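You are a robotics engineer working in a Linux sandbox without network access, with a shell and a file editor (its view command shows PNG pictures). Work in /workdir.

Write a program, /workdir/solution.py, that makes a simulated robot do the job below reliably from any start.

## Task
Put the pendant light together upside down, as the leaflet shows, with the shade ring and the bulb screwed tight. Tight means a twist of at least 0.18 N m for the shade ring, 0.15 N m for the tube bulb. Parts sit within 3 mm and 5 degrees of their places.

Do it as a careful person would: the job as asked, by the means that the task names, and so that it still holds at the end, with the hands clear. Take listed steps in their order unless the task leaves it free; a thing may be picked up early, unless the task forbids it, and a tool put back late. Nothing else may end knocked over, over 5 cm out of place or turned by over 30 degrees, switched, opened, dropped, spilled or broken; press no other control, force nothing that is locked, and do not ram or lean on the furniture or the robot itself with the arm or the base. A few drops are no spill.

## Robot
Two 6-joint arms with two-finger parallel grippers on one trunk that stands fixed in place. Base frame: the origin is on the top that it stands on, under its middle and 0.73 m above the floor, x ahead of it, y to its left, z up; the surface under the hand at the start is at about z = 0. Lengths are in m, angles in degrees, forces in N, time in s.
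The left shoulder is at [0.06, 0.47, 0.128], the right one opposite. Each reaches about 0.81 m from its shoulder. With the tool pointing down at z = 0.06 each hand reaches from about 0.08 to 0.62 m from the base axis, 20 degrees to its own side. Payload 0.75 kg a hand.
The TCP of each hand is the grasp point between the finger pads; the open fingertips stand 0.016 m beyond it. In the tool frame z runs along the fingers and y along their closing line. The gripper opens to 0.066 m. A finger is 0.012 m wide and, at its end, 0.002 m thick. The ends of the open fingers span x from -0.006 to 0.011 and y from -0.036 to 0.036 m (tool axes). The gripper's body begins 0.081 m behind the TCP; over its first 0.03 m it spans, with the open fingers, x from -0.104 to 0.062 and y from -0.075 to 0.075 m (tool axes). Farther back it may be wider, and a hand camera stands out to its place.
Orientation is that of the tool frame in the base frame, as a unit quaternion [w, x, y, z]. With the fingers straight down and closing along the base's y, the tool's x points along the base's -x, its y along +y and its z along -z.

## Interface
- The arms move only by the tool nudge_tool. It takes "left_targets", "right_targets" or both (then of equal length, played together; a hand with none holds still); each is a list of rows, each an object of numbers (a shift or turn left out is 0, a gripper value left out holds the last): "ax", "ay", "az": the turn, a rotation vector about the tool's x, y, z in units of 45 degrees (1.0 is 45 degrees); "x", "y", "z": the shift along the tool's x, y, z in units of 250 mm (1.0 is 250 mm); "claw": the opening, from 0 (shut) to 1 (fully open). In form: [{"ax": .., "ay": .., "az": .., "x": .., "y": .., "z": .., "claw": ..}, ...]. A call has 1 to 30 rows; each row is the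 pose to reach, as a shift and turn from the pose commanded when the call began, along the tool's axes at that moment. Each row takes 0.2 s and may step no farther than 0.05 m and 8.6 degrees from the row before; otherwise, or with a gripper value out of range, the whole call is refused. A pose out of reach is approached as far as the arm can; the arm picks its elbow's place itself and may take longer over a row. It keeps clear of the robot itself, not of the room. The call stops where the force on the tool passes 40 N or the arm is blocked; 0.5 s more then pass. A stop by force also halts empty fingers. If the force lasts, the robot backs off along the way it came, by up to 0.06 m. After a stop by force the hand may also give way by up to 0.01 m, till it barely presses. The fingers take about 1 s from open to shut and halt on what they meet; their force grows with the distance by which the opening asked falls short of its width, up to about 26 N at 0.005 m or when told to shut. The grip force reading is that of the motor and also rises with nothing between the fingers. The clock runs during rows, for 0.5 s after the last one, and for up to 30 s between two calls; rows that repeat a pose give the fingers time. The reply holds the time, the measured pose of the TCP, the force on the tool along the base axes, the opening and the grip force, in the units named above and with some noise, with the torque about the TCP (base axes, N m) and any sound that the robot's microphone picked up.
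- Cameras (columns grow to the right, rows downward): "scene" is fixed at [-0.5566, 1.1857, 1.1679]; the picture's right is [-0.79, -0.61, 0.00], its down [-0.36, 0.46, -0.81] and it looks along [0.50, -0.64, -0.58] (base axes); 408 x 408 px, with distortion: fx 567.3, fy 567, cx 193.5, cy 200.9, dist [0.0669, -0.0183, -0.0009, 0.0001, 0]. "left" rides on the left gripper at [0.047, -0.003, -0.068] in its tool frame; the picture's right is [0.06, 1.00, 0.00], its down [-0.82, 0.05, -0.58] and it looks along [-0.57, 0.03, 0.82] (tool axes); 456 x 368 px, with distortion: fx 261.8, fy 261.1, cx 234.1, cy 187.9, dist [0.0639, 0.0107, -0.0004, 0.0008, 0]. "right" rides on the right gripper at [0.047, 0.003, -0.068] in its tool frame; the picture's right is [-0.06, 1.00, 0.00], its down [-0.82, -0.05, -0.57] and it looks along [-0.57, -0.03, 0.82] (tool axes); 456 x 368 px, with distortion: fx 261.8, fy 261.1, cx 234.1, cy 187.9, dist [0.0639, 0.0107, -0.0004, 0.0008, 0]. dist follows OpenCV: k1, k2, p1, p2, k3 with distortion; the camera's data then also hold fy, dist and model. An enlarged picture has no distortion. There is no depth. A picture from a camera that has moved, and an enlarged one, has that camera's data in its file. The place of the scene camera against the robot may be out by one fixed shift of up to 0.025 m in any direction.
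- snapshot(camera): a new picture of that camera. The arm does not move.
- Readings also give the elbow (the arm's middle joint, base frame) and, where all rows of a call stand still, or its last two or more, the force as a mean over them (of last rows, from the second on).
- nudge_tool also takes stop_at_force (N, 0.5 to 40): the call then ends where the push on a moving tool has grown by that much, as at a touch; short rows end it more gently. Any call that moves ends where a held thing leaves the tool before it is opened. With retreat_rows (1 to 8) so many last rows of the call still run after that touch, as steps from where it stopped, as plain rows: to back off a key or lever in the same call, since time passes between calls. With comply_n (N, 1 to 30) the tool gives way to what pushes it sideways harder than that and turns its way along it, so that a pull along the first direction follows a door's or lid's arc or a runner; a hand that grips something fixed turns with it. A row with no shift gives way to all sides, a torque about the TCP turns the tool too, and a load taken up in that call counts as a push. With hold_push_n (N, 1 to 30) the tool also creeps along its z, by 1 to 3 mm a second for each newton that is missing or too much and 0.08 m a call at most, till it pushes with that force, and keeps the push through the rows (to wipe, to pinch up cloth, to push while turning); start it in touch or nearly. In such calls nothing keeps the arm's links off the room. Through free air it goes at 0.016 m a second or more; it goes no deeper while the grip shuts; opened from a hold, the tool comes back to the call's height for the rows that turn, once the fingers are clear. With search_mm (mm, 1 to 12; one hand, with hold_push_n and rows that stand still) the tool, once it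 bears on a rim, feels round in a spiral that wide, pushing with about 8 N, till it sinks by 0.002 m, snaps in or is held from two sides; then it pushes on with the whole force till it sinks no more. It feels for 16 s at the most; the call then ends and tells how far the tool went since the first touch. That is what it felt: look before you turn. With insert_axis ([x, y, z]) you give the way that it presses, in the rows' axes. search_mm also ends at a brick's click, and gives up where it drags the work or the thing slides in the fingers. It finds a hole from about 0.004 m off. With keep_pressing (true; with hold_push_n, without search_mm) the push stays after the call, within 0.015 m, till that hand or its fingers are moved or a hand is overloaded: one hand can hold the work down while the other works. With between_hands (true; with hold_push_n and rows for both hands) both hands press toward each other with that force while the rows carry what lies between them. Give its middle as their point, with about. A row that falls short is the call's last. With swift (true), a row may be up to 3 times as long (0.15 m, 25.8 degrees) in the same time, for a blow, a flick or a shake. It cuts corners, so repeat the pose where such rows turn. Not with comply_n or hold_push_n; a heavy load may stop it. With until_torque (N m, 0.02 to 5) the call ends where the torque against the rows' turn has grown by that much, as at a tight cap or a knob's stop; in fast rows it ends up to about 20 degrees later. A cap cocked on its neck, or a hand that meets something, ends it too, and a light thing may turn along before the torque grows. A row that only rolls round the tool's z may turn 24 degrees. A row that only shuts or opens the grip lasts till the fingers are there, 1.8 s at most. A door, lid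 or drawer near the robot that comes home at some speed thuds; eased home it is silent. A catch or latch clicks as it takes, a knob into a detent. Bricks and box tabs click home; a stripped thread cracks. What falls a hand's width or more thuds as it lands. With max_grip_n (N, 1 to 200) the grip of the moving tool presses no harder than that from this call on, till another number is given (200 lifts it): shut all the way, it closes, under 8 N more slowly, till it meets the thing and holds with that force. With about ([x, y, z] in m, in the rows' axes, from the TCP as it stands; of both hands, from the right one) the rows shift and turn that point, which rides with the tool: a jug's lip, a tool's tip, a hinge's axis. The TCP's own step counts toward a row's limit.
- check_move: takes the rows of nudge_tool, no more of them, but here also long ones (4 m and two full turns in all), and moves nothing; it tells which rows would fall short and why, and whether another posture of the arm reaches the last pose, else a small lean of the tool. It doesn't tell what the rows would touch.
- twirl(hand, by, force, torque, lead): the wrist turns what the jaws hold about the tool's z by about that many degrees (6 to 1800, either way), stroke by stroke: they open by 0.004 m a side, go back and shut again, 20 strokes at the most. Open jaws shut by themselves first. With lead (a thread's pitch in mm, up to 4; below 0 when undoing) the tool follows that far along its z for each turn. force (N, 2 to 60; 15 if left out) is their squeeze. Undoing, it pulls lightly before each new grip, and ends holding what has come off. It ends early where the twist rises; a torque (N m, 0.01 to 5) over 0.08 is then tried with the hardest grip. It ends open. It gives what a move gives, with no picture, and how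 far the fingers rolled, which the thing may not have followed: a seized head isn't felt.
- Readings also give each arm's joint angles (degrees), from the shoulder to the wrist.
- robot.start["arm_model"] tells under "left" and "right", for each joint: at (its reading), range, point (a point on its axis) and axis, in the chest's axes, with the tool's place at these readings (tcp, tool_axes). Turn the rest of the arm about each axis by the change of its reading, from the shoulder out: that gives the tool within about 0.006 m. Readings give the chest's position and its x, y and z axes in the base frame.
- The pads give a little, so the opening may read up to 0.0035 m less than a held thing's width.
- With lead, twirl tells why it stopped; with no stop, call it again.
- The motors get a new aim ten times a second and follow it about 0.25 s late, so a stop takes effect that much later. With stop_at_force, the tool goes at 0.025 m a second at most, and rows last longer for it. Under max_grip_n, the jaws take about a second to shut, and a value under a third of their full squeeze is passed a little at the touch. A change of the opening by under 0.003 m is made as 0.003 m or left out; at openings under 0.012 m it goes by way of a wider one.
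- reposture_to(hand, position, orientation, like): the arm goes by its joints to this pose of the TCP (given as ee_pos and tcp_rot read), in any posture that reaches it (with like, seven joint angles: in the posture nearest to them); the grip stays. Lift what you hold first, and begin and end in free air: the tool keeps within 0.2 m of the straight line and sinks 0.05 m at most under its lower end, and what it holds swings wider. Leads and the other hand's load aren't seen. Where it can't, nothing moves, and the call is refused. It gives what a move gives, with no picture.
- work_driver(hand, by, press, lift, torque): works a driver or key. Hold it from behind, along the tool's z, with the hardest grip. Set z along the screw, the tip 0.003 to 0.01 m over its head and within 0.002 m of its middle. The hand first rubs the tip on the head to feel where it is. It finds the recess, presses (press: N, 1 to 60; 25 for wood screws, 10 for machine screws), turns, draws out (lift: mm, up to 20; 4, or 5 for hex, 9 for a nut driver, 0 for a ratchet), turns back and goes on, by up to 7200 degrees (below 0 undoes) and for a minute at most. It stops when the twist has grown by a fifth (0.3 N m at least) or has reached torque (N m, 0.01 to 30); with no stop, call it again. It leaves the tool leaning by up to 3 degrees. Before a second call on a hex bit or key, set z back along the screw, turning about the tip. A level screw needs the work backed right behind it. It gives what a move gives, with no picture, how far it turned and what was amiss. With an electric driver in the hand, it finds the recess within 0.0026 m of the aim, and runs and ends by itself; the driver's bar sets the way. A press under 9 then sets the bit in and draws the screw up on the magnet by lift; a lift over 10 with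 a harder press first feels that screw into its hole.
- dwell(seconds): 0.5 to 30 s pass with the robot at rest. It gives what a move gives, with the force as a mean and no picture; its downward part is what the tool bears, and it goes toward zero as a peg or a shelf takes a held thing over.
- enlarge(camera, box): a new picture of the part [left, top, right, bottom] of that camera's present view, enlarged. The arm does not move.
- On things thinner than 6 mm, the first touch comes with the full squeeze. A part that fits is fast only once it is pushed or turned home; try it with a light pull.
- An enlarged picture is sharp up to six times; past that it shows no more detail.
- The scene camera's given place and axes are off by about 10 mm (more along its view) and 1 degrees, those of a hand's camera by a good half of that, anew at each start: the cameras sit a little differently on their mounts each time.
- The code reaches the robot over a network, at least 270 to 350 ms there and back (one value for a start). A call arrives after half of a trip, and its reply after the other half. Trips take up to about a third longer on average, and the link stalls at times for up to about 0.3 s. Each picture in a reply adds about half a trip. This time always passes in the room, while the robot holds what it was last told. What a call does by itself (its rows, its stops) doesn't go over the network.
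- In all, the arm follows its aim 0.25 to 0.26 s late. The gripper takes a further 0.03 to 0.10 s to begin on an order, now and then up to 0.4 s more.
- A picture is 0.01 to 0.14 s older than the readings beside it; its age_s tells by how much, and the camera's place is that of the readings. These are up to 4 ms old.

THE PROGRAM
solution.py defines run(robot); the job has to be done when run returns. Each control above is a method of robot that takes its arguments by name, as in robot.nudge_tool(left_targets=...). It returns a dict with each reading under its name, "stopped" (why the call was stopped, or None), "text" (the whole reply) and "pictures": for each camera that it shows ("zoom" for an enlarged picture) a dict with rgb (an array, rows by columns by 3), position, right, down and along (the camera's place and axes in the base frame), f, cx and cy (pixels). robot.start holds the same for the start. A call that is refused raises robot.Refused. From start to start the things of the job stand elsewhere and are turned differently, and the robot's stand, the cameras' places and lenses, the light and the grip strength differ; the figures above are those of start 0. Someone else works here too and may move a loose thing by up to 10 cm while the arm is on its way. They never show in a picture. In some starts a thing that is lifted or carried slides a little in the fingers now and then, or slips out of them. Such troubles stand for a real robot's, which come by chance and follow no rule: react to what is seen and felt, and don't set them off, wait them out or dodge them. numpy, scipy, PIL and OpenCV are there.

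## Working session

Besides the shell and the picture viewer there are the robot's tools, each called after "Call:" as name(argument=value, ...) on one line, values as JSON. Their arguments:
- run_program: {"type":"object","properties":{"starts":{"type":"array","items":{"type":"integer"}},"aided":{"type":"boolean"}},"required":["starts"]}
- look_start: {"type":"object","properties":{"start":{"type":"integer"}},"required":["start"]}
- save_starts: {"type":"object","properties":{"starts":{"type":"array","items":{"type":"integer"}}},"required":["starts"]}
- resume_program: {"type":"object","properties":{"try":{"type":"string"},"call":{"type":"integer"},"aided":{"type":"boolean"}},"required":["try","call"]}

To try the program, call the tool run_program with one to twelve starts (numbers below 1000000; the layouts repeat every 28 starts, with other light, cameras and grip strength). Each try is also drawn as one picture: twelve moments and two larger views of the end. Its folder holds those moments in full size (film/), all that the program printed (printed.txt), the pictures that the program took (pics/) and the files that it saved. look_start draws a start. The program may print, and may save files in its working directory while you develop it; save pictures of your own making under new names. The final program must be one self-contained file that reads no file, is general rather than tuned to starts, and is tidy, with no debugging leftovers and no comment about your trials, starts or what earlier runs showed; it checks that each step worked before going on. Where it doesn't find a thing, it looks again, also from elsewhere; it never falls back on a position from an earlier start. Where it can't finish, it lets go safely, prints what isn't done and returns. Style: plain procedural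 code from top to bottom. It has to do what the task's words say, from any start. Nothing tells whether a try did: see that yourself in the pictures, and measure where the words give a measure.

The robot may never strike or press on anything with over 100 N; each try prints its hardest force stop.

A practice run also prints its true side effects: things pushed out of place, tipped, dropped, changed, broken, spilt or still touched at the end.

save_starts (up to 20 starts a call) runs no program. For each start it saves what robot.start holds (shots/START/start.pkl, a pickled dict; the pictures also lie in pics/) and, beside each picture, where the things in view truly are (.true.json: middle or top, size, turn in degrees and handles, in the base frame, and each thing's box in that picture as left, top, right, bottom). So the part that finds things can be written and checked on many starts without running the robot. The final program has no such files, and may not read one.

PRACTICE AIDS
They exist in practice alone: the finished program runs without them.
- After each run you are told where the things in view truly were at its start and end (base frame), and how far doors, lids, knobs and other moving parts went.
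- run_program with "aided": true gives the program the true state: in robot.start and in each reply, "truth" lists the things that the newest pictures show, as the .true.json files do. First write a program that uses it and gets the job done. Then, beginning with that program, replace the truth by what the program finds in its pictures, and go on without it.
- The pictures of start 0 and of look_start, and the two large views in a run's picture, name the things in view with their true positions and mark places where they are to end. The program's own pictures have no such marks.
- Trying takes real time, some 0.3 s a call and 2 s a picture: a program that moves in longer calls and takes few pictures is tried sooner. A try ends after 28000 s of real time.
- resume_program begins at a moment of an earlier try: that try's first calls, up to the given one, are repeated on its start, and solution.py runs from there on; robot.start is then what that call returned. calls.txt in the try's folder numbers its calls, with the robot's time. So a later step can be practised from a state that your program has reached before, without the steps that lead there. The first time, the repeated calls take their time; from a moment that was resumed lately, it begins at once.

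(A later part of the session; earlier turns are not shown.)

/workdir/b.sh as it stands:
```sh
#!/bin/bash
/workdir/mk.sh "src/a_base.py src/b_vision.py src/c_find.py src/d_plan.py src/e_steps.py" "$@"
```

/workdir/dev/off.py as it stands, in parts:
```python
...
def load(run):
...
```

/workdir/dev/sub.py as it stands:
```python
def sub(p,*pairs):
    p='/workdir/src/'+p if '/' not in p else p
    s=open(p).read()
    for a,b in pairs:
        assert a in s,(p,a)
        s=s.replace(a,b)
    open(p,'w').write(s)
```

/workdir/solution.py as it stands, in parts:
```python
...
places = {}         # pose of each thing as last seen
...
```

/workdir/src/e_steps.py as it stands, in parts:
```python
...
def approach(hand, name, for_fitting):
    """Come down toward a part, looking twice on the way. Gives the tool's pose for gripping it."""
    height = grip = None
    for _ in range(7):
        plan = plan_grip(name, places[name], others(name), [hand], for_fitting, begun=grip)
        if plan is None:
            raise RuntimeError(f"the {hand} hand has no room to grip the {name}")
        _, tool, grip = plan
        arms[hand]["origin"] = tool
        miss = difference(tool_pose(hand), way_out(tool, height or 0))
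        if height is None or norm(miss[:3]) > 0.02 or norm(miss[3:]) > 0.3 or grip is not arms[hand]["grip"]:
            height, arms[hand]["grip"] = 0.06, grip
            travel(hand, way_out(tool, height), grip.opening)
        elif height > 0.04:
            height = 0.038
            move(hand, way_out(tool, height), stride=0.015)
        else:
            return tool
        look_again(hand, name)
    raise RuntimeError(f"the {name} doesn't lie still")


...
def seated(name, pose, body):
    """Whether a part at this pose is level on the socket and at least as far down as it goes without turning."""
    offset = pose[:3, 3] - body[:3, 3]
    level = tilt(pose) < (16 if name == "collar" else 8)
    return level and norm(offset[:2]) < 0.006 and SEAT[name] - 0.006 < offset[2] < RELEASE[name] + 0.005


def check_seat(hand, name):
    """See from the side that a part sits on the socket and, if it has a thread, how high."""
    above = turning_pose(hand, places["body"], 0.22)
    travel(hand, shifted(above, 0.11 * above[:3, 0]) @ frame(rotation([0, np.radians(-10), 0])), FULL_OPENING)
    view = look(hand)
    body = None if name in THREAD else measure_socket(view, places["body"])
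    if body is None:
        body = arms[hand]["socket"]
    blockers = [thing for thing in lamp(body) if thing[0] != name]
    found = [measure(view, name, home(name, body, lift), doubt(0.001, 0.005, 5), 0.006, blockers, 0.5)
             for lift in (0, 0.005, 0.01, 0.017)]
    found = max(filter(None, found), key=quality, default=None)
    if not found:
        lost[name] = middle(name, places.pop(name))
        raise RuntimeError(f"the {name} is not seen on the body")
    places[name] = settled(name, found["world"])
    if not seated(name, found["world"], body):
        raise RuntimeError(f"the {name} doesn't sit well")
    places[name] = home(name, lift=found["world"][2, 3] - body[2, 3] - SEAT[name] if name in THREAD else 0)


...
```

```bash
cd /workdir && cp -r src src_v5 && python3 - <<'EOF'
exec(open('dev/sub.py').read())
sub('e_steps.py',('''    if not seated(name, found["world"], body):
        raise RuntimeError(f"the {name} doesn't sit well")''','''    if not seated(name, places[name], body):
        raise RuntimeError(f"the {name} doesn't sit well")'''))
EOF
diff src/e_steps.py src_v5/e_steps.py; cat src/[a-e]_*.py > solution.py; python3 -c "import solution"; grep -nE "truth|open\(|pickle|imwrite|_DROPS|trace" solution.py; md5sum solution.py; wc -l solution.py; tail -5 solution.py
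```

```text
433c433
<     if not seated(name, places[name], body):
---
>     if not seated(name, found["world"], body):
b02aaf56e679ea315c429f3504dad752  solution.py
1792 solution.py
            make_safe()
    make_safe()
    undone = [f"the {name} is not fitted" for name in SEAT if name not in fitted]
    undone += [f"the {name} is not tight" for name in THREAD if name in fitted and name not in tight]
    print("Not done: " + ", ".join(undone) + "." if undone else "The pendant light is together.")
```

Call:
run_program(starts=[100,101,102,103,104,105,106,107,108,109,110,111], aided=false)

```text
start 100: the program ran to its end; ended at 713 s after 366 calls; force stops 0; side effects: none; picture: runs/039_start100/film.png
truly, at the start (base frame, m): brass collar middle [0.262, -0.318, 0.018], turned 65.0 degrees; enamel shade middle [0.296, 0.196, 0.034], turned 132.0 degrees; fibre washer middle [0.375, -0.15, 0.022], turned -90.0 degrees; shade ring middle [0.211, -0.04, 0.019], turned 93.0 degrees; tube bulb middle [0.342, -0.342, 0.022], turned -3.0 degrees; pendant body middle [0.315, -0.01, 0.077], turned -90.0 degrees; light kit board middle [0.315, -0.01, 0.017], turned -90.0 degrees; leaflet middle [0.568, 0.37, 0.133], turned -90.0 degrees
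truly, at the end (base frame, m): enamel shade middle [0.316, -0.009, 0.145], turned 113.0 degrees; fibre washer middle [0.315, -0.01, 0.129], turned -136.0 degrees; shade ring middle [0.315, -0.009, 0.138], turned -156.0 degrees; tube bulb middle [0.315, -0.009, 0.176], turned -139.0 degrees; leaflet middle [0.568, 0.37, 0.133], turned -90.0 degrees
The pendant light is together.

start 101: the program ran to its end; ended at 759 s after 375 calls; force stops 0; side effects: none; picture: runs/039_start101/film.png
truly, at the start (base frame, m): brass collar middle [0.129, -0.018, 0.018], turned 65.0 degrees; enamel shade middle [0.215, 0.244, 0.034], turned -72.0 degrees; fibre washer middle [0.325, -0.15, 0.022], turned -90.0 degrees; shade ring middle [0.126, -0.162, 0.019], turned -152.0 degrees; tube bulb middle [0.409, -0.21, 0.034], turned -103.0 degrees; pendant body middle [0.265, -0.01, 0.077], turned -90.0 degrees; light kit board middle [0.265, -0.01, 0.017], turned -90.0 degrees; leaflet middle [0.518, 0.37, 0.133], turned -90.0 degrees
truly, at the end (base frame, m): brass collar middle [0.264, -0.011, 0.118], turned -176.0 degrees; enamel shade middle [0.266, -0.009, 0.145], turned -90.0 degrees; shade ring middle [0.265, -0.01, 0.138], turned -108.0 degrees; tube bulb middle [0.265, -0.01, 0.176], turned -115.0 degrees; leaflet middle [0.518, 0.37, 0.133], turned -90.0 degrees
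Trouble: the collar has slipped out of the fingers.
The pendant light is together.

start 102: the program ran to its end; ended at 726 s after 365 calls; force stops 0; side effects: none; picture: runs/039_start102/film.png
truly, at the start (base frame, m): brass collar middle [0.423, -0.375, 0.006], turned -30.0 degrees; enamel shade middle [0.354, 0.173, 0.034], turned -90.0 degrees; fibre washer middle [0.375, -0.15, 0.022], turned -90.0 degrees; shade ring middle [0.243, -0.137, 0.019], turned -171.0 degrees; tube bulb middle [0.463, -0.144, 0.034], turned 166.0 degrees; pendant body middle [0.315, -0.01, 0.077], turned -90.0 degrees; light kit board middle [0.315, -0.01, 0.017], turned -90.0 degrees; leaflet middle [0.568, 0.37, 0.133], turned -90.0 degrees
truly, at the end (base frame, m): enamel shade middle [0.315, -0.011, 0.145], turned -101.0 degrees; fibre washer middle [0.315, -0.011, 0.129], turned 104.0 degrees; shade ring middle [0.315, -0.01, 0.138], turned 91.0 degrees; tube bulb middle [0.315, -0.01, 0.176], turned -128.0 degrees; leaflet middle [0.568, 0.37, 0.133], turned -90.0 degrees
Trouble: the collar is no longer there.
The pendant light is together.

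start 103: the program ran to its end; ended at 770 s after 389 calls; force stops 0; side effects: none; picture: runs/039_start103/film.png
truly, at the start (base frame, m): brass collar middle [0.433, -0.368, 0.018], turned 61.0 degrees; enamel shade middle [0.225, 0.155, 0.034], turned -112.0 degrees; fibre washer middle [0.375, -0.2, 0.022], turned -90.0 degrees; shade ring middle [0.347, -0.378, 0.016], turned -54.0 degrees; tube bulb middle [0.446, -0.258, 0.034], turned -51.0 degrees; leaflet middle [0.568, 0.32, 0.133], turned -90.0 degrees; pendant body middle [0.315, -0.06, 0.077], turned -90.0 degrees; light kit board middle [0.315, -0.06, 0.017], turned -90.0 degrees; orange-banded battery pack middle [0.75, 0.68, 0.193], turned -82.0 degrees
truly, at the end (base frame, m): enamel shade middle [0.316, -0.059, 0.145], turned -128.0 degrees; fibre washer middle [0.316, -0.059, 0.129], turned -122.0 degrees; shade ring middle [0.315, -0.06, 0.138], turned 69.0 degrees; tube bulb middle [0.315, -0.06, 0.176], turned -116.0 degrees; leaflet middle [0.568, 0.32, 0.133], turned -90.0 degrees
Trouble: the ring is no longer there.
The pendant light is together.

start 104: the program ran to its end; ended at 738 s after 364 calls; force stops 0; side effects: none; picture: runs/039_start104/film.png
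truly, at the start (base frame, m): brass collar middle [0.349, -0.114, 0.018], turned 5.0 degrees; enamel shade middle [0.21, 0.275, 0.034], turned 177.0 degrees; fibre washer middle [0.275, -0.1, 0.022], turned -90.0 degrees; shade ring middle [0.126, -0.079, 0.019], turned 177.0 degrees; tube bulb middle [0.2, -0.314, 0.022], turned -78.0 degrees; pendant body middle [0.215, 0.04, 0.077], turned -90.0 degrees; light kit board middle [0.215, 0.04, 0.017], turned -90.0 degrees; leaflet middle [0.468, 0.42, 0.133], turned -90.0 degrees
truly, at the end (base frame, m): enamel shade middle [0.216, 0.041, 0.145], turned 110.0 degrees; fibre washer middle [0.216, 0.041, 0.129], turned -126.0 degrees; shade ring middle [0.215, 0.041, 0.138], turned 45.0 degrees; tube bulb middle [0.215, 0.041, 0.176], turned 115.0 degrees; leaflet middle [0.468, 0.42, 0.133], turned -90.0 degrees
The pendant light is together.

start 105: the program ran to its end; ended at 819 s after 397 calls; force stops 0; side effects: none; picture: runs/039_start105/film.png
truly, at the start (base frame, m): brass collar middle [0.299, -0.092, 0.018], turned -175.0 degrees; enamel shade middle [0.328, 0.246, 0.034], turned -112.0 degrees; fibre washer middle [0.375, -0.1, 0.022], turned -90.0 degrees; shade ring middle [0.172, -0.149, 0.019], turned 119.0 degrees; tube bulb middle [0.141, -0.103, 0.025], turned -93.0 degrees; pendant body middle [0.315, 0.04, 0.077], turned -90.0 degrees; light kit board middle [0.315, 0.04, 0.017], turned -90.0 degrees; leaflet middle [0.568, 0.42, 0.133], turned -90.0 degrees
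truly, at the end (base frame, m): enamel shade middle [0.314, 0.042, 0.145], turned -144.0 degrees; fibre washer middle [0.314, 0.041, 0.129], turned -177.0 degrees; shade ring middle [0.315, 0.041, 0.138], turned 42.0 degrees; tube bulb middle [0.315, 0.041, 0.176], turned 85.0 degrees; leaflet middle [0.568, 0.42, 0.133], turned -90.0 degrees
Trouble: the collar has slipped out of the fingers.
The pendant light is together.

start 106: the program ran to its end; ended at 721 s after 379 calls; force stops 0; side effects: none; picture: runs/039_start106/film.png
truly, at the start (base frame, m): brass collar middle [0.395, -0.314, 0.018], turned -83.0 degrees; enamel shade middle [0.185, 0.246, 0.034], turned 86.0 degrees; fibre washer middle [0.325, -0.15, 0.022], turned -90.0 degrees; shade ring middle [0.111, -0.181, 0.018], turned -77.0 degrees; tube bulb middle [0.3, -0.303, 0.034], turned 144.0 degrees; leaflet middle [0.518, 0.37, 0.133], turned -90.0 degrees; pendant body middle [0.265, -0.01, 0.077], turned -90.0 degrees; light kit board middle [0.265, -0.01, 0.017], turned -90.0 degrees; orange-banded battery pack middle [0.7, 0.73, 0.193], turned -82.0 degrees
truly, at the end (base frame, m): enamel shade middle [0.265, -0.009, 0.145], turned 68.0 degrees; fibre washer middle [0.266, -0.01, 0.129], turned 93.0 degrees; shade ring middle [0.265, -0.01, 0.138], turned 15.0 degrees; tube bulb middle [0.265, -0.01, 0.176], turned -149.0 degrees; leaflet middle [0.518, 0.37, 0.133], turned -90.0 degrees
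The pendant light is together.

start 107: the program ran to its end; ended at 701 s after 350 calls; force stops 0; side effects: none; picture: runs/039_start107/film.png
truly, at the start (base frame, m): brass collar middle [0.342, -0.214, 0.018], turned -92.0 degrees; enamel shade middle [0.238, 0.222, 0.034], turned -179.0 degrees; fibre washer middle [0.275, -0.1, 0.022], turned -90.0 degrees; shade ring middle [0.223, -0.276, 0.017], turned -115.0 degrees; tube bulb middle [0.206, -0.143, 0.034], turned 170.0 degrees; pendant body middle [0.215, 0.04, 0.077], turned -90.0 degrees; light kit board middle [0.215, 0.04, 0.017], turned -90.0 degrees
truly, at the end (base frame, m): enamel shade middle [0.213, 0.039, 0.145], turned 119.0 degrees; fibre washer middle [0.214, 0.04, 0.129], turned -143.0 degrees; shade ring middle [0.215, 0.04, 0.138], turned 157.0 degrees; tube bulb middle [0.215, 0.04, 0.176], turned -129.0 degrees; leaflet middle [0.468, 0.42, 0.133], turned -90.0 degrees
The pendant light is together.

start 108: the program ran to its end; ended at 863 s after 440 calls; force stops 0; side effects: none; picture: runs/039_start108/film.png
truly, at the start (base frame, m): brass collar middle [0.145, -0.03, 0.018], turned 98.0 degrees; enamel shade middle [0.28, 0.246, 0.034], turned -24.0 degrees; fibre washer middle [0.325, -0.15, 0.022], turned -90.0 degrees; shade ring middle [0.249, -0.178, 0.019], turned -160.0 degrees; tube bulb middle [0.402, -0.169, 0.034], turned 128.0 degrees; pendant body middle [0.265, -0.01, 0.077], turned -90.0 degrees; light kit board middle [0.265, -0.01, 0.017], turned -90.0 degrees; leaflet middle [0.518, 0.37, 0.133], turned -90.0 degrees
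truly, at the end (base frame, m): enamel shade middle [0.265, -0.009, 0.145], turned -47.0 degrees; fibre washer middle [0.265, -0.011, 0.129], turned -136.0 degrees; shade ring middle [0.265, -0.01, 0.138], turned 107.0 degrees; tube bulb middle [0.265, -0.01, 0.176], turned -155.0 degrees; leaflet middle [0.518, 0.37, 0.133], turned -90.0 degrees
Trouble: the collar has slipped out of the fingers.
The pendant light is together.

start 109: the program ran to its end; ended at 714 s after 346 calls; force stops 0; side effects: none; picture: runs/039_start109/film.png
truly, at the start (base frame, m): brass collar middle [0.453, -0.17, 0.018], turned -85.0 degrees; enamel shade middle [0.337, 0.254, 0.034], turned 175.0 degrees; fibre washer middle [0.375, -0.1, 0.022], turned -90.0 degrees; shade ring middle [0.196, -0.096, 0.019], turned -65.0 degrees; tube bulb middle [0.408, -0.3, 0.023], turned -28.0 degrees; pendant body middle [0.315, 0.04, 0.077], turned -90.0 degrees; light kit board middle [0.315, 0.04, 0.017], turned -90.0 degrees
truly, at the end (base frame, m): enamel shade middle [0.314, 0.041, 0.145], turned 137.0 degrees; fibre washer middle [0.314, 0.04, 0.129], turned 159.0 degrees; shade ring middle [0.314, 0.041, 0.138], turned -125.0 degrees; tube bulb middle [0.314, 0.041, 0.176], turned -115.0 degrees; leaflet middle [0.57, 0.424, 0.133], turned -91.0 degrees
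The pendant light is together.

start 110: the program ran to its end; ended at 760 s after 365 calls; force stops 0; side effects: none; picture: runs/039_start110/film.png
truly, at the start (base frame, m): brass collar middle [0.472, -0.106, 0.016], turned 74.0 degrees; enamel shade middle [0.254, 0.24, 0.034], turned -70.0 degrees; fibre washer middle [0.375, -0.1, 0.022], turned -90.0 degrees; shade ring middle [0.453, -0.211, 0.019], turned -25.0 degrees; tube bulb middle [0.172, -0.071, 0.034], turned 16.0 degrees; pendant body middle [0.315, 0.04, 0.077], turned -90.0 degrees; light kit board middle [0.315, 0.04, 0.017], turned -90.0 degrees; leaflet middle [0.568, 0.42, 0.133], turned -90.0 degrees
truly, at the end (base frame, m): enamel shade middle [0.314, 0.041, 0.145], turned -88.0 degrees; fibre washer middle [0.316, 0.039, 0.129], turned 152.0 degrees; shade ring middle [0.315, 0.04, 0.138], turned -73.0 degrees; tube bulb middle [0.315, 0.04, 0.176], turned -117.0 degrees; leaflet middle [0.568, 0.42, 0.133], turned -90.0 degrees
The pendant light is together.

start 111: the program ran to its end; ended at 848 s after 432 calls; force stops 0; side effects: none; picture: runs/039_start111/film.png
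truly, at the start (base frame, m): brass collar middle [0.181, -0.009, 0.018], turned -39.0 degrees; enamel shade middle [0.254, 0.25, 0.034], turned 77.0 degrees; fibre washer middle [0.375, -0.1, 0.022], turned -90.0 degrees; shade ring middle [0.277, -0.296, 0.013], turned -94.0 degrees; tube bulb middle [0.235, -0.086, 0.034], turned 158.0 degrees; pendant body middle [0.315, 0.04, 0.077], turned -90.0 degrees; light kit board middle [0.315, 0.04, 0.017], turned -90.0 degrees; leaflet middle [0.568, 0.42, 0.133], turned -90.0 degrees
truly, at the end (base frame, m): enamel shade middle [0.314, 0.042, 0.145], turned 62.0 degrees; fibre washer middle [0.315, 0.04, 0.129], turned -178.0 degrees; shade ring middle [0.315, 0.04, 0.138], turned -163.0 degrees; tube bulb middle [0.315, 0.04, 0.176], turned -173.0 degrees; leaflet middle [0.568, 0.42, 0.133], turned -90.0 degrees
Trouble: the bulb doesn't lie still.
The pendant light is together.
```

View /workdir/runs/039_start109/film.png

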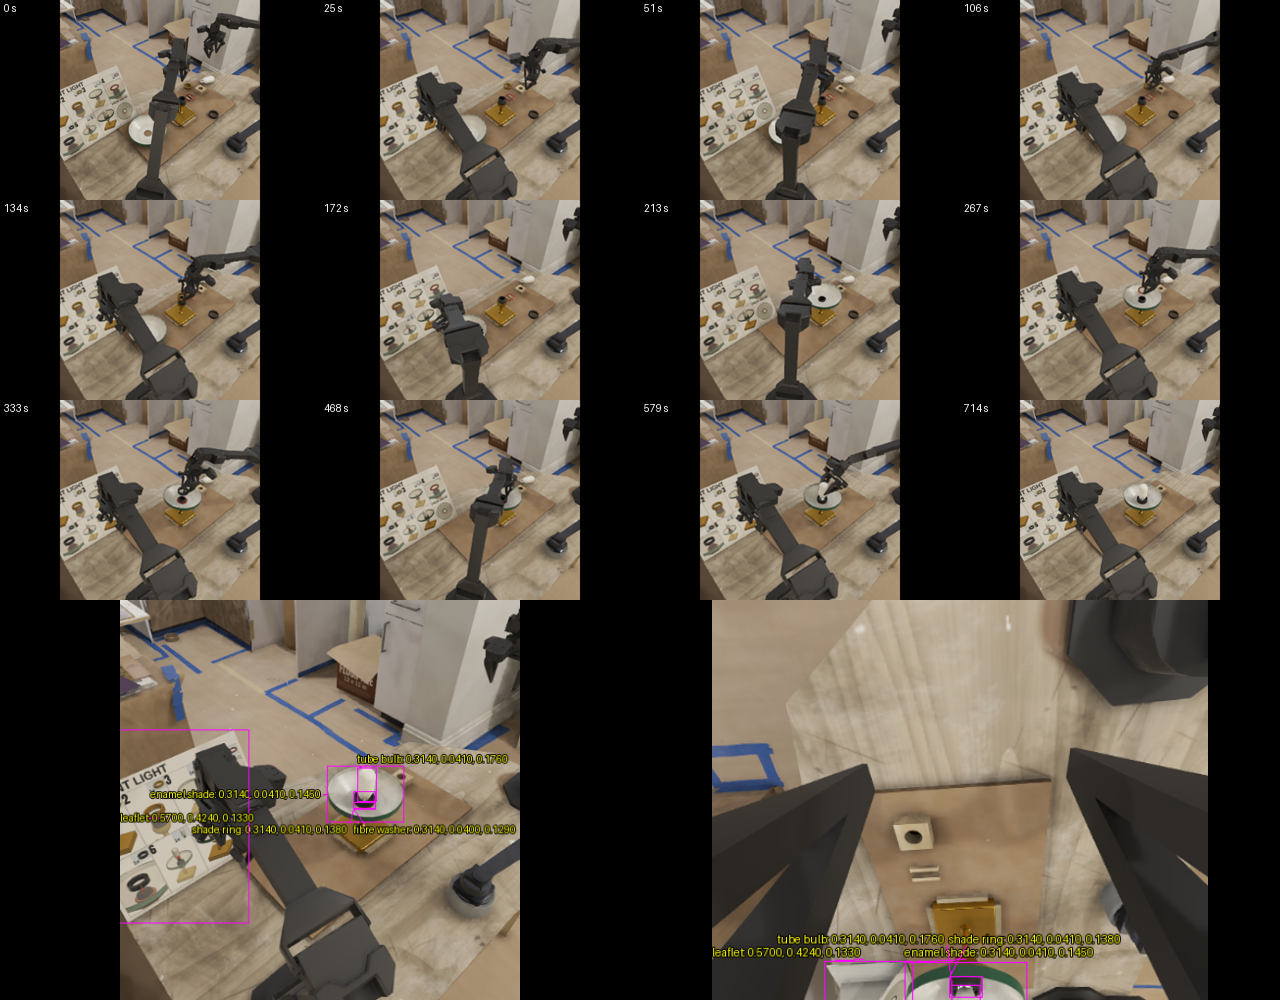

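```bash
cd /workdir && ls runs/039_start109 runs/039_start109/film; head -c 1500 runs/039_start109/calls.txt; for s in 101 105 108; do echo == $s; grep -n -i -E "left the tool|thud|stopped" runs/039_start$s/calls.txt | cut -c1-250 | head -5; done
```

```text
runs/039_start109:
calls.txt
film
film.png
pics
printed.txt
solution.py

runs/039_start109/film:
00_0s.png
01_25s.png
02_51s.png
03_106s.png
04_134s.png
05_172s.png
06_213s.png
07_267s.png
08_333s.png
09_468s.png
10_579s.png
11_714s.png
1 3.7 s nudge_tool
2 7.0 s nudge_tool
3 8.4 s nudge_tool
4 8.7 s snapshot
5 10.6 s nudge_tool
6 10.9 s snapshot
7 13.0 s nudge_tool
8 13.3 s snapshot
9 15.0 s nudge_tool
10 15.4 s snapshot
11 18.4 s nudge_tool
12 18.7 s snapshot
13 21.7 s nudge_tool
14 22.0 s snapshot
15 25.3 s nudge_tool
16 25.6 s snapshot
17 29.8 s nudge_tool
18 30.1 s snapshot
19 32.9 s nudge_tool
20 33.2 s snapshot
21 35.2 s nudge_tool
22 35.5 s snapshot
23 37.6 s nudge_tool
24 38.0 s snapshot
25 42.5 s nudge_tool
26 43.6 s nudge_tool
27 43.9 s snapshot
28 47.3 s nudge_tool
29 47.6 s snapshot
30 50.8 s nudge_tool
31 51.1 s snapshot
32 54.5 s nudge_tool
33 54.9 s snapshot
34 59.3 s nudge_tool
35 59.7 s snapshot
36 80.5 s nudge_tool
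37 85.2 s nudge_tool
38 85.5 s snapshot
39 92.6 s nudge_tool
40 96.8 s nudge_tool
41 98.9 s nudge_tool
42 99.3 s snapshot
43 101.0 s nudge_tool
44 101.3 s snapshot
45 103.1 s nudge_tool
46 104.1 s nudge_tool
47 105.8 s nudge_tool
48 107.7 s nudge_tool
49 110.0 s nudge_tool
50 111.4 s nudge_tool
51 111.8 s snapshot
52 114.2 s nudge_tool
53 120.8 s nudge_tool
54 125.0 s nudge_tool
55 126.0 s nudge_tool
56 126.3 s snapshot
57 127.6 s nudge_tool
58 128.6 s nudge_tool
59 129.7 s nudge_tool
60 130.7 s nudge_tool
61 131.1 s snapshot
62 132.3 s nudge_tool
63 133.3 s nudge_tool
64 134.4 s nudge_tool
65 135.4 s nudge_tool
66 136.4 s nudge_tool
67 137.5 s nudge_tool
68 138.5 s nudge_tool
69 139.6 s nudge_tool
70 140.6 s nudge_tool
71 141.6 s nudge_tool
72 142.7 s nudge_tool
73 143.7 s nudg== 101
== 105
== 108
```

```bash
cd /workdir && cat > dev/t31.py <<'EOF'
import pickle,glob,os,numpy as np
for d in sorted(glob.glob('/workdir/runs/0[23]*_start*')):
    if not os.path.exists(d+'/log.pkl'):continue
    L=pickle.load(open(d+'/log.pkl','rb'))
    seq=[]
    for i,e in enumerate(L):
        for t in e[2].get('truth',[]):
            if t['name']=='leaflet':
                k=(tuple(np.round(t.get('middle'),4)),)
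                if not seq or np.linalg.norm(np.subtract(k[0],seq[-1][1]))>0.0004:seq.append((i,k[0]))
    if len(seq)>1:print(os.path.basename(d),[(i,[float(x) for x in p]) for i,p in seq])
print(t)
EOF
python3 dev/t31.py; cat shots/0/pics/000_scene.true.json 2>/dev/null | head -c 1500; ls shots | head -50
```

```text
{"time_s": 0.0, "things": [{"name": "brass collar", "centre": [0.272, -0.264, 0.018], "size": [0.053, 0.053, 0.012], "yaw": 95.0, "tilt": 0, "foot_top_z": [0.012, 0.024], "box": [263, 187, 278, 198]}, {"name": "enamel shade", "centre": [0.287, 0.24, 0.034], "size": [0.19, 0.19, 0.043], "yaw": 14.0, "tilt": 0, "foot_top_z": [0.012, 0.055], "box": [146, 239, 211, 285]}, {"name": "fibre washer", "centre": [0.325, -0.15, 0.022], "size": [0.054, 0.054, 0.004], "yaw": -90.0, "tilt": 0, "foot_top_z": [0.02, 0.024], "box": [239, 196, 249, 206]}, {"name": "shade ring", "centre": [0.414, -0.275, 0.019], "size": [0.053, 0.053, 0.014], "yaw": 67.0, "tilt": 0, "foot_top_z": [0.012, 0.026], "box": [232, 172, 247, 183]}, {"name": "tube bulb", "centre": [0.408, -0.18, 0.034], "size": [0.043, 0.043, 0.11], "yaw": 105.0, "tilt": 90, "foot_top_z": [0.012, 0.055], "box": [221, 181, 241, 194]}, {"name": "pendant body", "centre": [0.265, -0.01, 0.077], "size": [0.12, 0.12, 0.13], "yaw": -90.0, "tilt": 0, "foot_top_z": [0.012, 0.142], "box": [207, 194, 257, 245]}, {"name": "light kit board", "centre": [0.265, -0.01, 0.017], "size": [0.62, 0.3, 0.034], "yaw": -90.0, "tilt": 0, "foot_top_z": [0.0, 0.034], "box": [135, 174, 319, 309]}, {"name": "leaflet", "centre": [0.518, 0.37, 0.133], "size": [0.42, 0.193, 0.265], "yaw": -90.0, "tilt": 0, "foot_top_z": [0.0, 0.265], "box": [8, 159, 162, 322]}]}0
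1
10
11
12
13
14
15
16
17
18
19
2
20
21
22
23
24
25
26
27
3
4
5
6
7
8
9Traceback (most recent call last):
  File "/workdir/dev/t31.py", line 9, in <module>
    k=(tuple(np.round(t.get('middle'),4)),)
             ~~~~~~~~^^^^^^^^^^^^^^^^^^^
    return _wrapfunc(a, 'round', decimals=decimals, out=out)
    return _wrapit(obj, method, *args, **kwds)
    result = getattr(arr, method)(*args, **kwds)
TypeError: unsupported operand type(s) for *: 'NoneType' and 'float'
```

Call:
save_starts(starts=[109])

```text
shots/109: start.pkl, pics/000_scene.true.json, pics/000_right.true.json, pics/000_left.true.json
```

```bash
cd /workdir && sed -i "s/t.get('middle')/t['centre']/" dev/t31.py && python3 dev/t31.py; grep -o '"name": "leaflet"[^}]*' shots/109/pics/*.true.json shots/25/pics/*.true.json; cat dev/harness.py 2>/dev/null | head -80; cat mk.sh
```

```text
{'name': 'leaflet', 'centre': [0.518, 0.42, 0.133], 'size': [0.42, 0.193, 0.265], 'yaw': -90.0, 'tilt': 0, 'foot_top_z': [0.0, 0.265]}
shots/25/pics/000_left.true.json:"name": "leaflet", "centre": [0.57, 0.424, 0.133], "size": [0.42, 0.193, 0.265], "yaw": -91.0, "tilt": 0, "foot_top_z": [0.0, 0.265], "box": [282, 174, 479, 387]
shots/25/pics/000_right.true.json:"name": "leaflet", "centre": [0.57, 0.424, 0.133], "size": [0.42, 0.193, 0.265], "yaw": -91.0, "tilt": 0, "foot_top_z": [0.0, 0.265]
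shots/25/pics/000_scene.true.json:"name": "leaflet", "centre": [0.57, 0.424, 0.133], "size": [0.42, 0.193, 0.265], "yaw": -91.0, "tilt": 0, "foot_top_z": [0.0, 0.265], "box": [66, 63, 216, 205]


# ======== dev harness (not part of the final program)
import pickle as _pk, os as _os, traceback as _tb, copy as _cp
np.set_printoptions(precision=1, suppress=True, linewidth=200)
_LOG = []; _EV = []
_NAMES = {'collar': 'brass collar', 'shade': 'enamel shade', 'washer': 'fibre washer', 'ring': 'shade ring', 'bulb': 'tube bulb', 'body': 'pendant body'}
_TR = open('trace.txt', 'w')
def _t(*a): print('%3d %4.0f' % (len(_LOG) - 1, link['now'].get('t', 0)), *a, file=_TR, flush=True)
class _Rec:
    def __init__(s, robot, old=None, upto=0):
        s.robot = robot; s.old = old; s.upto = upto
        s.start = old[0][2] if old else robot.start
        s.Refused = getattr(robot, 'Refused', ValueError)
        _LOG.clear(); _LOG.append(('start', {}, dict(s.start)))
    def __getattr__(s, name):
        def f(**k):
            i = len(_LOG)
            if i <= s.upto:
                if i >= len(s.old): raise SystemExit('end of log')
                if s.old[i][0] != name: raise SystemExit('replay differs at %d: %s vs %s' % (i, s.old[i][0], name))
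                r = s.old[i][2]
            else: r = getattr(s.robot, name)(**k)
            _LOG.append((name, k, dict(r)))
            if r.get('stopped'): _t('STOP', r['stopped'])
            if 'sound' in r.get('text', '') or 'heard' in r.get('text', ''): _t('SOUND', [l for l in r['text'].split('\n') if 'sound' in l or 'heard' in l])
            return r
        return f
def truth(name):
    for e in _LOG[::-1]:
        for t in e[2].get('truth', []):
            if t['name'] == _NAMES.get(name, name): return t
def _tr(name):
    t, b = truth(name), truth('body')
    return '' if not (t and b) else 'true %s t%d' % (np.round((np.array(t['centre']) - [*b['centre'][:2], 0]) * 1000).astype(int), t['tilt'])
def _rel(name, pose, body=None):
    return '%s t%.0f' % ((middle(name, pose) - (places['body'] if body is None else body)[:3, 3]) * 1000, tilt(pose))
def _wrap(name, after=None, before=None):
    fn = globals()[name]
    def g(*a, **k):
        if before: before(*a, **k)
        r = fn(*a, **k)
        if after: after(r, *a, **k)
        return r
    globals()[name] = g
_B = {}
def _look(v, hand):
    _EV.append(('look', len(_LOG) - 1, _cp.deepcopy(({h: dict(a, grip=a['grip'] and tuple(a['grip'])) for h, a in arms.items()}, places, fitted, tight))))
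def _measure(r, view, name, guess, d, span, blockers=(), least=0):
    _EV.append(('measure', len(_LOG) - 1, name, guess, d, span, list(blockers), r))
    if _B.get('mi') != (len(_LOG), name): _B.update(mi=(len(_LOG), name), m='none', ms=0)
    if r and r['share'] > _B['ms']: _B.update(ms=r['share'], m='s%d n%d' % (r['share'] * 100, r['count']))
def _hold(r, hand, view, body, anew=False):
    n, h = arms[hand]['holds']
    _t('  hold', n, _B['m'], inv(h)[:3, 3] * 1000, 'lean %.1f side %.1f' % (np.degrees(np.arctan2(h[2, 0], -h[2, 2])), np.degrees(h[2, 1])), '|', _rel(n, held_pose(hand), _B.get(hand)), _tr(n))
def _sock(r, hand, tool): _B[hand] = r; _t('socket', hand, _B['m'], (r[:3, 3] - places['body'][:3, 3]) * 1000)
def _claw(r, hand, opening):
    if 'body' in places: _t('  claw', hand, opening, 'w', reading(hand, 'grip_width'), 'tcp', (tool_pose(hand)[:3, 3] - _B.get(hand, places['body'])[:3, 3]) * 1000, _tr(_B.get('n', 'body')))
_wrap('look', _look); _wrap('measure', _measure); _wrap('measure_hold', _hold); _wrap('sight_socket', _sock); _wrap('set_claw', _claw)
_wrap('survey', lambda r: [_t('found', n, _rel(n, p), _tr(n)) for n, p in places.items()])
_wrap('seek', lambda r, n: _t('sought', n, _rel(n, places[n]), _tr(n)))
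_wrap('look_again', lambda r, h, n: _t('  again', n, _B['m'], _rel(n, places[n]), _tr(n)))
_wrap('pick_up', None, lambda h, n, for_fitting: (_B.update(n=n), _t('PICK', h, n, for_fitting)))
_wrap('turn_over', lambda r, n: _t('laid over', _rel(n, places[n]), _tr(n)))
_wrap('lay_down', lambda r, h: _t('laid', _rel(_B['n'], places[_B['n']]), _tr(_B['n'])))
_wrap('lower', lambda r, h, b, g: _t('  lowered', _rel(_B['n'], held_pose(h), b), _tr(_B['n']), 'F', reading(h, 'ft_force')))
_wrap('look_down', lambda r, h, b: (_B.update({h: r}), _t('  down', r is not b, _rel(_B['n'], held_pose(h), r), _tr(_B['n']))))
_wrap('check_seat', lambda r, h, n: _t('SEAT', n, _B['m'], 'z%+.1f' % ((places[n][2, 3] - SEAT[n]) * 1000), _tr(n)))
_wrap('pull_tight', lambda r, h, i: _t('  tight', r, 'idle %.2f twist %.2f q6 %.0f' % (i, twist(h), wrist_roll(h)), _tr(_B['n'])))
def _mv(r, hand, target, *a, **k):
    e = (tool_pose(hand)[:3, 3] - target[:3, 3]) * 1000; _B.setdefault('mv', []).append(e)
    if norm(e) > 6: _t('  MOVE', hand, e, target[:3, 3] * 1000)
_wrap('move', _mv)
_wrap('make_safe', None, lambda: 'Error' in _tb.format_exc() and _t('TROUBLE', _B.get('m'), _tb.format_exc().strip().split('\n')[-1], [l.split(', in ')[-1] for l in _tb.format_exc().split('\n') if ', in ' in l and not l.endswith(' g')][2:]))
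_run = run
def run(robot):
    old = _pk.load(open('/workdir/runs/%s/log.pkl' % _RESUME[0], 'rb')) if _RESUME else None
    try: _run(_Rec(robot, old, _RESUME[1] if _RESUME else 0))
    finally: _t('move rms', np.sqrt(np.mean(np.square(_B['mv']), 0))); _pk.dump(_LOG, open('log.pkl', 'wb')); _pk.dump(_EV, open('ev.pkl', 'wb'))
#!/bin/bash
# mk.sh "<files>" [try call]
cd /workdir
{ cat $1; if [ -n "$2" ]; then echo "_RESUME=('$2',$3)"; else echo "_RESUME=None"; fi; cat dev/harness.py; } > solution.py
python3 -m py_compile solution.py
```

```bash
cd /workdir && grep -h "TROUBLE" runs/03[378]_start*/trace.txt | sed -E 's/.*RuntimeError: //; s/ \[.*//' | sort | uniq -c; ls runs/039_start101/pics | head -70 | tr '\n' ' '; echo; for s in 101 105 108 111; do echo == $s; cat runs/039_start$s/printed.txt; ls runs/039_start$s/pics | grep png | wc -l; done; sed -n 34,75p runs/039_start101/calls.txt | tr '\n' ';'
```

```text
      1 stopped in row 1 (right hand): the force on the tool passed its limit at 40 N (the readings are from after the stop); the commanded pose is now the measured one
      1 the bulb doesn't lie still
      1 the bulb has slipped out of the fingers
      3 the bulb is no longer there
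      2 the collar has slipped out of the fingers
      1 the collar is no longer there
      2 the collar is not seen in the fingers
      1 the collar sits badly in the fingers
      1 the fingers missed the washer
      4 the ring doesn't sit well
      1 the ring has slipped out of the fingers
      1 the ring is no longer there
      2 the ring is not both tight and home
      1 the shade doesn't go on
      2 the shade has slipped out of the fingers
      1 the shade is no longer there
      1 the shade is not seen in the fingers
      3 the washer has slipped out of the fingers
      1 the washer is not seen in the fingers
000_left.json 000_left.png 000_right.json 000_right.png 000_scene.json 000_scene.png 005_right.json 005_right.png 007_right.json 007_right.png 010_right.json 010_right.png 012_right.json 012_right.png 015_right.json 015_right.png 017_right.json 017_right.png 020_right.json 020_right.png 022_right.json 022_right.png 025_left.json 025_left.png 027_left.json 027_left.png 029_left.json 029_left.png 034_left.json 034_left.png 036_left.json 036_left.png 039_left.json 039_left.png 041_left.json 041_left.png 044_left.json 044_left.png 050_right.json 050_right.png 052_right.json 052_right.png 061_right.json 061_right.png 066_right.json 066_right.png 077_left.json 077_left.png 080_left.json 080_left.png 083_left.json 083_left.png 095_right.json 095_right.png 097_right.json 097_right.png 101_right.json 101_right.png 103_right.json 103_right.png 110_right.json 110_right.png 115_right.json 115_right.png 125_right.json 125_right.png 139_right.json 139_right.png 145_right.json 145_right.png 
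== 101
Trouble: the collar has slipped out of the fingers.
The pendant light is together.
71
== 105
Trouble: the collar has slipped out of the fingers.
The pendant light is together.
74
== 108
Trouble: the collar has slipped out of the fingers.
The pendant light is together.
85
== 111
Trouble: the bulb doesn't lie still.
The pendant light is together.
77
34 60.0 s nudge_tool;35 60.4 s snapshot;36 80.8 s nudge_tool;37 84.3 s nudge_tool;38 86.2 s nudge_tool;39 86.5 s snapshot;40 88.3 s nudge_tool;41 88.6 s snapshot;42 90.4 s nudge_tool;43 91.4 s nudge_tool;44 93.1 s nudge_tool;45 95.0 s nudge_tool;46 97.3 s nudge_tool;47 98.7 s nudge_tool;48 99.0 s snapshot;49 102.3 s nudge_tool;50 106.7 s nudge_tool;51 108.7 s nudge_tool;52 109.0 s snapshot;53 111.8 s nudge_tool;54 113.9 s nudge_tool;55 116.2 s nudge_tool;56 118.1 s nudge_tool;57 120.1 s nudge_tool;58 125.1 s nudge_tool;59 129.8 s nudge_tool;60 130.2 s snapshot;61 132.7 s nudge_tool;62 134.8 s nudge_tool;63 135.1 s snapshot;64 137.0 s nudge_tool;65 137.4 s snapshot;66 139.3 s nudge_tool;67 140.9 s nudge_tool;68 142.9 s nudge_tool;69 145.3 s nudge_tool;70 146.8 s nudge_tool;71 148.4 s nudge_tool;72 150.3 s nudge_tool;73 154.6 s nudge_tool;74 158.5 s nudge_tool;75 158.9 s snapshot;
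```

```bash
cd /workdir && python3 - <<'EOF'
import cv2,glob,numpy as np
rows=[]
for s in (101,105,108):
    F=sorted(f for f in glob.glob(f'runs/039_start{s}/pics/*.png') if not f.split('/')[-1].startswith('000'))
    F=F[15:27]
    ims=[]
    for f in F:
        im=cv2.resize(cv2.imread(f),(228,184),interpolation=cv2.INTER_AREA);cv2.putText(im,f'{s} '+f.split('/')[-1][:-4],(2,12),0,.45,(0,255,255),1);ims.append(im)
    rows+= [np.hstack(ims[:6]),np.hstack(ims[6:])]
cv2.imwrite('pics/m.png',np.vstack(rows))
EOF
grep -h -B6 "TROUBLE.*bulb doesn't lie" runs/03[378]_start*/trace.txt | cut -c1-200
```

```text
194  361   again bulb s100 n64 [-102.1  -20.7   37.1] t90 true [-105  -23   33] t90
196  363   again bulb s100 n63 [-104.2  -21.8   35.1] t90 true [-105  -23   33] t90
200  370   again bulb s97 n34 [-104.9  -21.4   37.7] t86 true [-105  -23   33] t90
204  376   again bulb s100 n72 [-103.8  -20.8   35.1] t89 true [-105  -23   33] t90
208  383   again bulb s100 n33 [-104.9  -21.    36.9] t85 true [-105  -23   33] t90
212  390   again bulb s100 n72 [-104.   -20.3   35.9] t89 true [-105  -23   33] t90
212  390 TROUBLE s100 n72 RuntimeError: the bulb doesn't lie still ['fit_part', 'make_room', 'move_aside', 'pick_up', 'approach']
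```

View /workdir/pics/m.png

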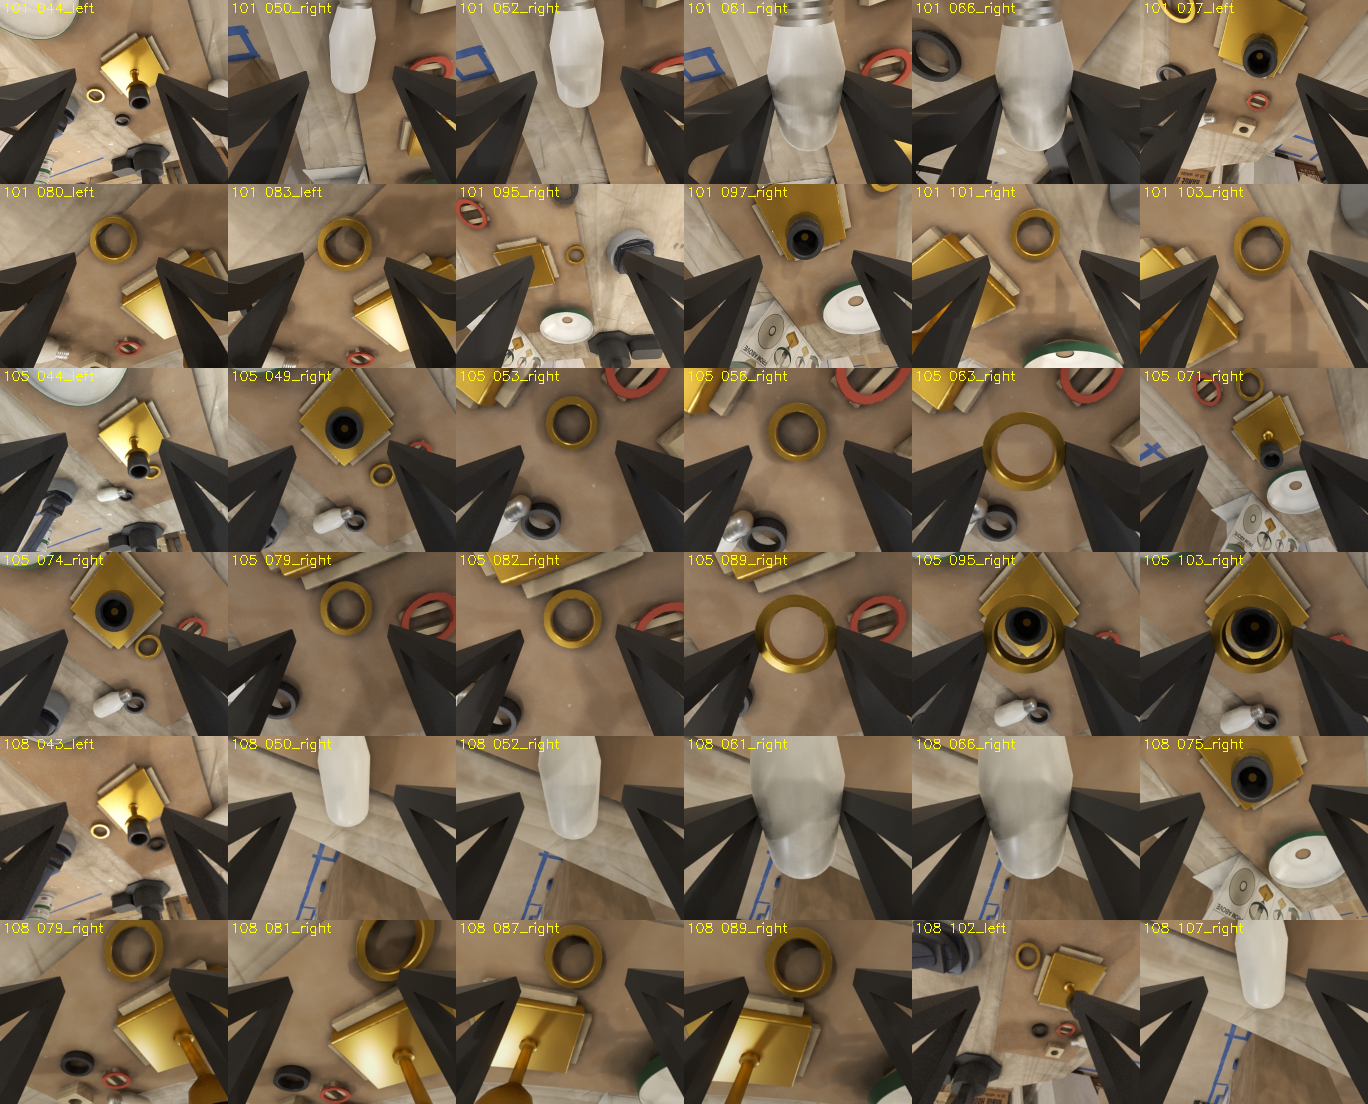

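```bash
cd /workdir && python3 - <<'EOF'
import cv2,glob,numpy as np
s=111
F=sorted(f for f in glob.glob(f'runs/039_start{s}/pics/*.png') if not f.split('/')[-1].startswith('000'))
F=F[23:47]
ims=[]
for f in F:
    im=cv2.resize(cv2.imread(f),(228,184),interpolation=cv2.INTER_AREA);cv2.putText(im,f'{s} '+f.split('/')[-1][:-4],(2,12),0,.45,(0,255,255),1);ims.append(im)
cv2.imwrite('pics/m.png',np.vstack([np.hstack(ims[k:k+6]) for k in range(0,24,6)]))
EOF
```

```text
(no output)
```

View /workdir/pics/m.png

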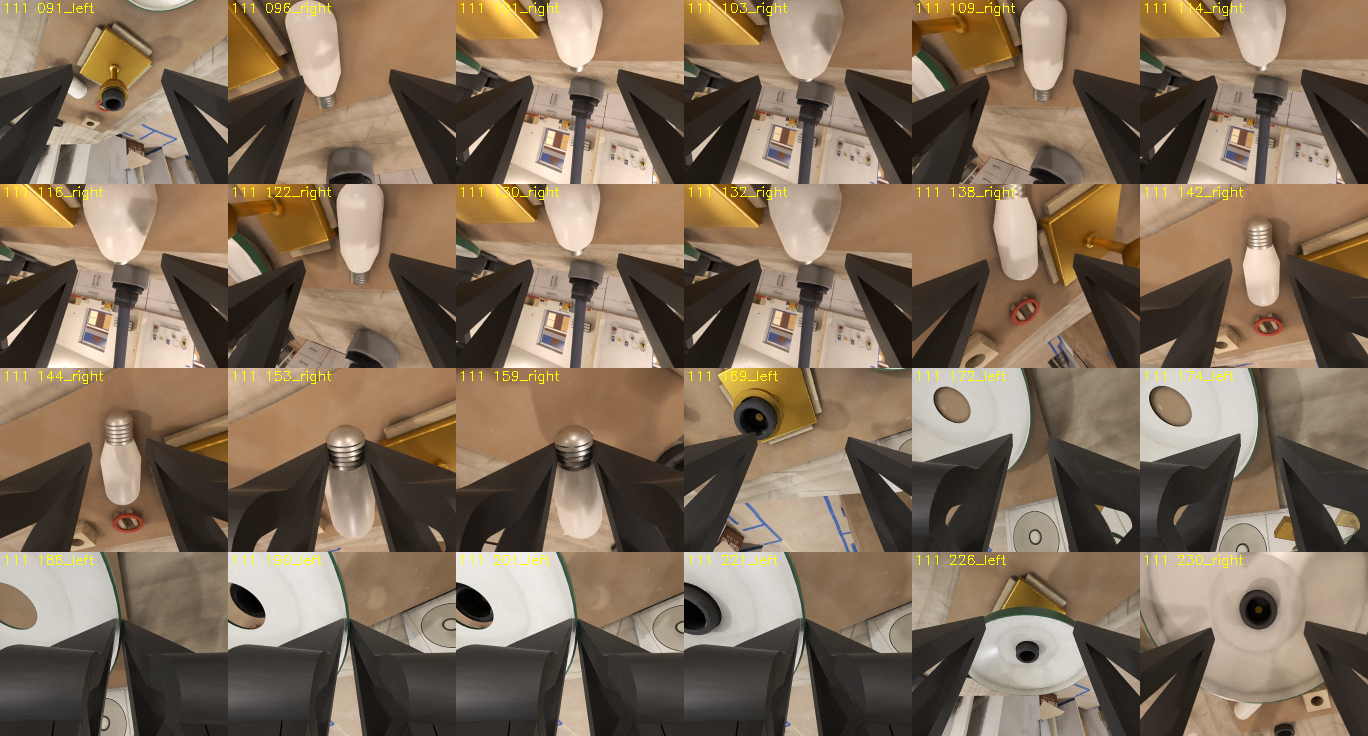

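```bash
cd /workdir && python3 - <<'EOF'
exec(open('dev/sub.py').read())
sub('e_steps.py',('''f"the {name} doesn't lie still"''','''f"no grip on the {name} stays good from close by"'''))
EOF
cat src/[a-e]_*.py > solution.py; python3 -c "import solution"; md5sum solution.py; grep -n "#" solution.py | grep -v -- "-----" | cut -c1-150
```

```text
6e08cdc56d6f1e82261657037d98c367  solution.py
37:# Each round part as the (radius, height) corners of its section.
56:# The parts in their order, with the height of each one's lower end when it is home.
63:JOINTS = [0, 1, 3, 4, 5, 6]     # of the seven readings, those that move
64:FINGERTIP = 0.016               # beyond the TCP
66:PLAY = np.radians([0.32, 0.05, 0.25, 0.11, 0.13, 0.37])     # how far friction holds back each unloaded joint
67:GIVE = np.array([0, 0.043, 0.03, 0.048, 0.031, 0])          # how far gravity bends it, per metre of lever
68:# Likely size of an arm's reading errors: six joint offsets, then the camera's shift and turn.
71:link = {}           # the robot and its newest readings
72:arms = {}           # per hand: joint model, reading errors, commanded joints
73:places = {}         # pose of each thing as last seen
74:lost = {}           # per part that is not in places, the point where it was last
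75:sightings = []      # measurements that the calibration rests on
76:failed_grips = []   # (hand, tool pose) of the grips that ended in trouble
77:fitted = []         # parts that are on the body
78:tight = []          # parts that are screwed tight
79:refits = []         # one entry for each time that a part was taken off the body again
194:        angles[2] = max(angles[2], arms[hand]["stretched"] + 0.04)     # else the elbow might flip over
348:    # Commands are relative and can't be read back: the arm's answer corrects the record of them.
615:    # The seventh unknown is how far (pixels) blur and shadow move all edges outward.
757:        if name == "bulb":      # it has to stand out from the brightest of what is around it
881:# The gripper behind its fingers, in the tool's frame: rail, camera, housing and wrist.
888:# Boxes as (middle, half size). Around the body: its plate, the battens, the block and the leaflet.
891:# What parts may lie on: the board, the washer's sticks and the plate.
894:# In the base frame: the robot's mast and the feet of its arms.
976:# A way to grip: the point between the pads in the part's frame and in the tool's, the opening to
977:# come with, the width held, and the leans (degrees from the part's axis) that the tool may have.
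981:# Per part: first the grip for fitting it, then a narrow one for getting it out of a tight spot.
988:AMPLE_ROOM = 0.009      # round the hand, where a later grip is counted on
989:ENOUGH_ROOM = 0.012     # more is no better
1016:    if ground([centre], name)[0] > 0.025 or in_dish(centre):    # the fingertips may touch what it lies on
1036:    if name == "bulb" and not -65 < lean_of(hold) < -28:     # else the hand's camera can't see its neck
1056:    most_slant = 0.75 if name == "bulb" and not for_fitting else 0.15      # of the closing line
1065:            cost += 2 * np.ptp(floor) * (name == "washer")      # else the fingers might take its sticks too
1067:            cost += 0.008 * for_fitting * (name in RINGS and lean < 0)      # the camera would see the socket aslant
1109:    far_side = places["body"][0, 3] + BOARD_HALF[0] - 0.03      # the bench ends soon beyond the board
1153:SPREADS = (0.44, 0.29, 0.15)    # how far to its side a hand stands when it looks across the bench
1199:SURE = 0.6      # the merit from which a find is trusted
1494:# Heights of a part's lower end: where it meets the socket, and where the hand lets go of it.
1592:# Per part: the TCP's height for turning it, the opening between strokes and the thread's pitch.
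1594:STROKE_END = 160        # degrees of the wrist's roll, either way
1664:    fitted.remove("washer")     # it may have come along, so it is checked again
1695:MOST_TROUBLES = 10     # per part
```

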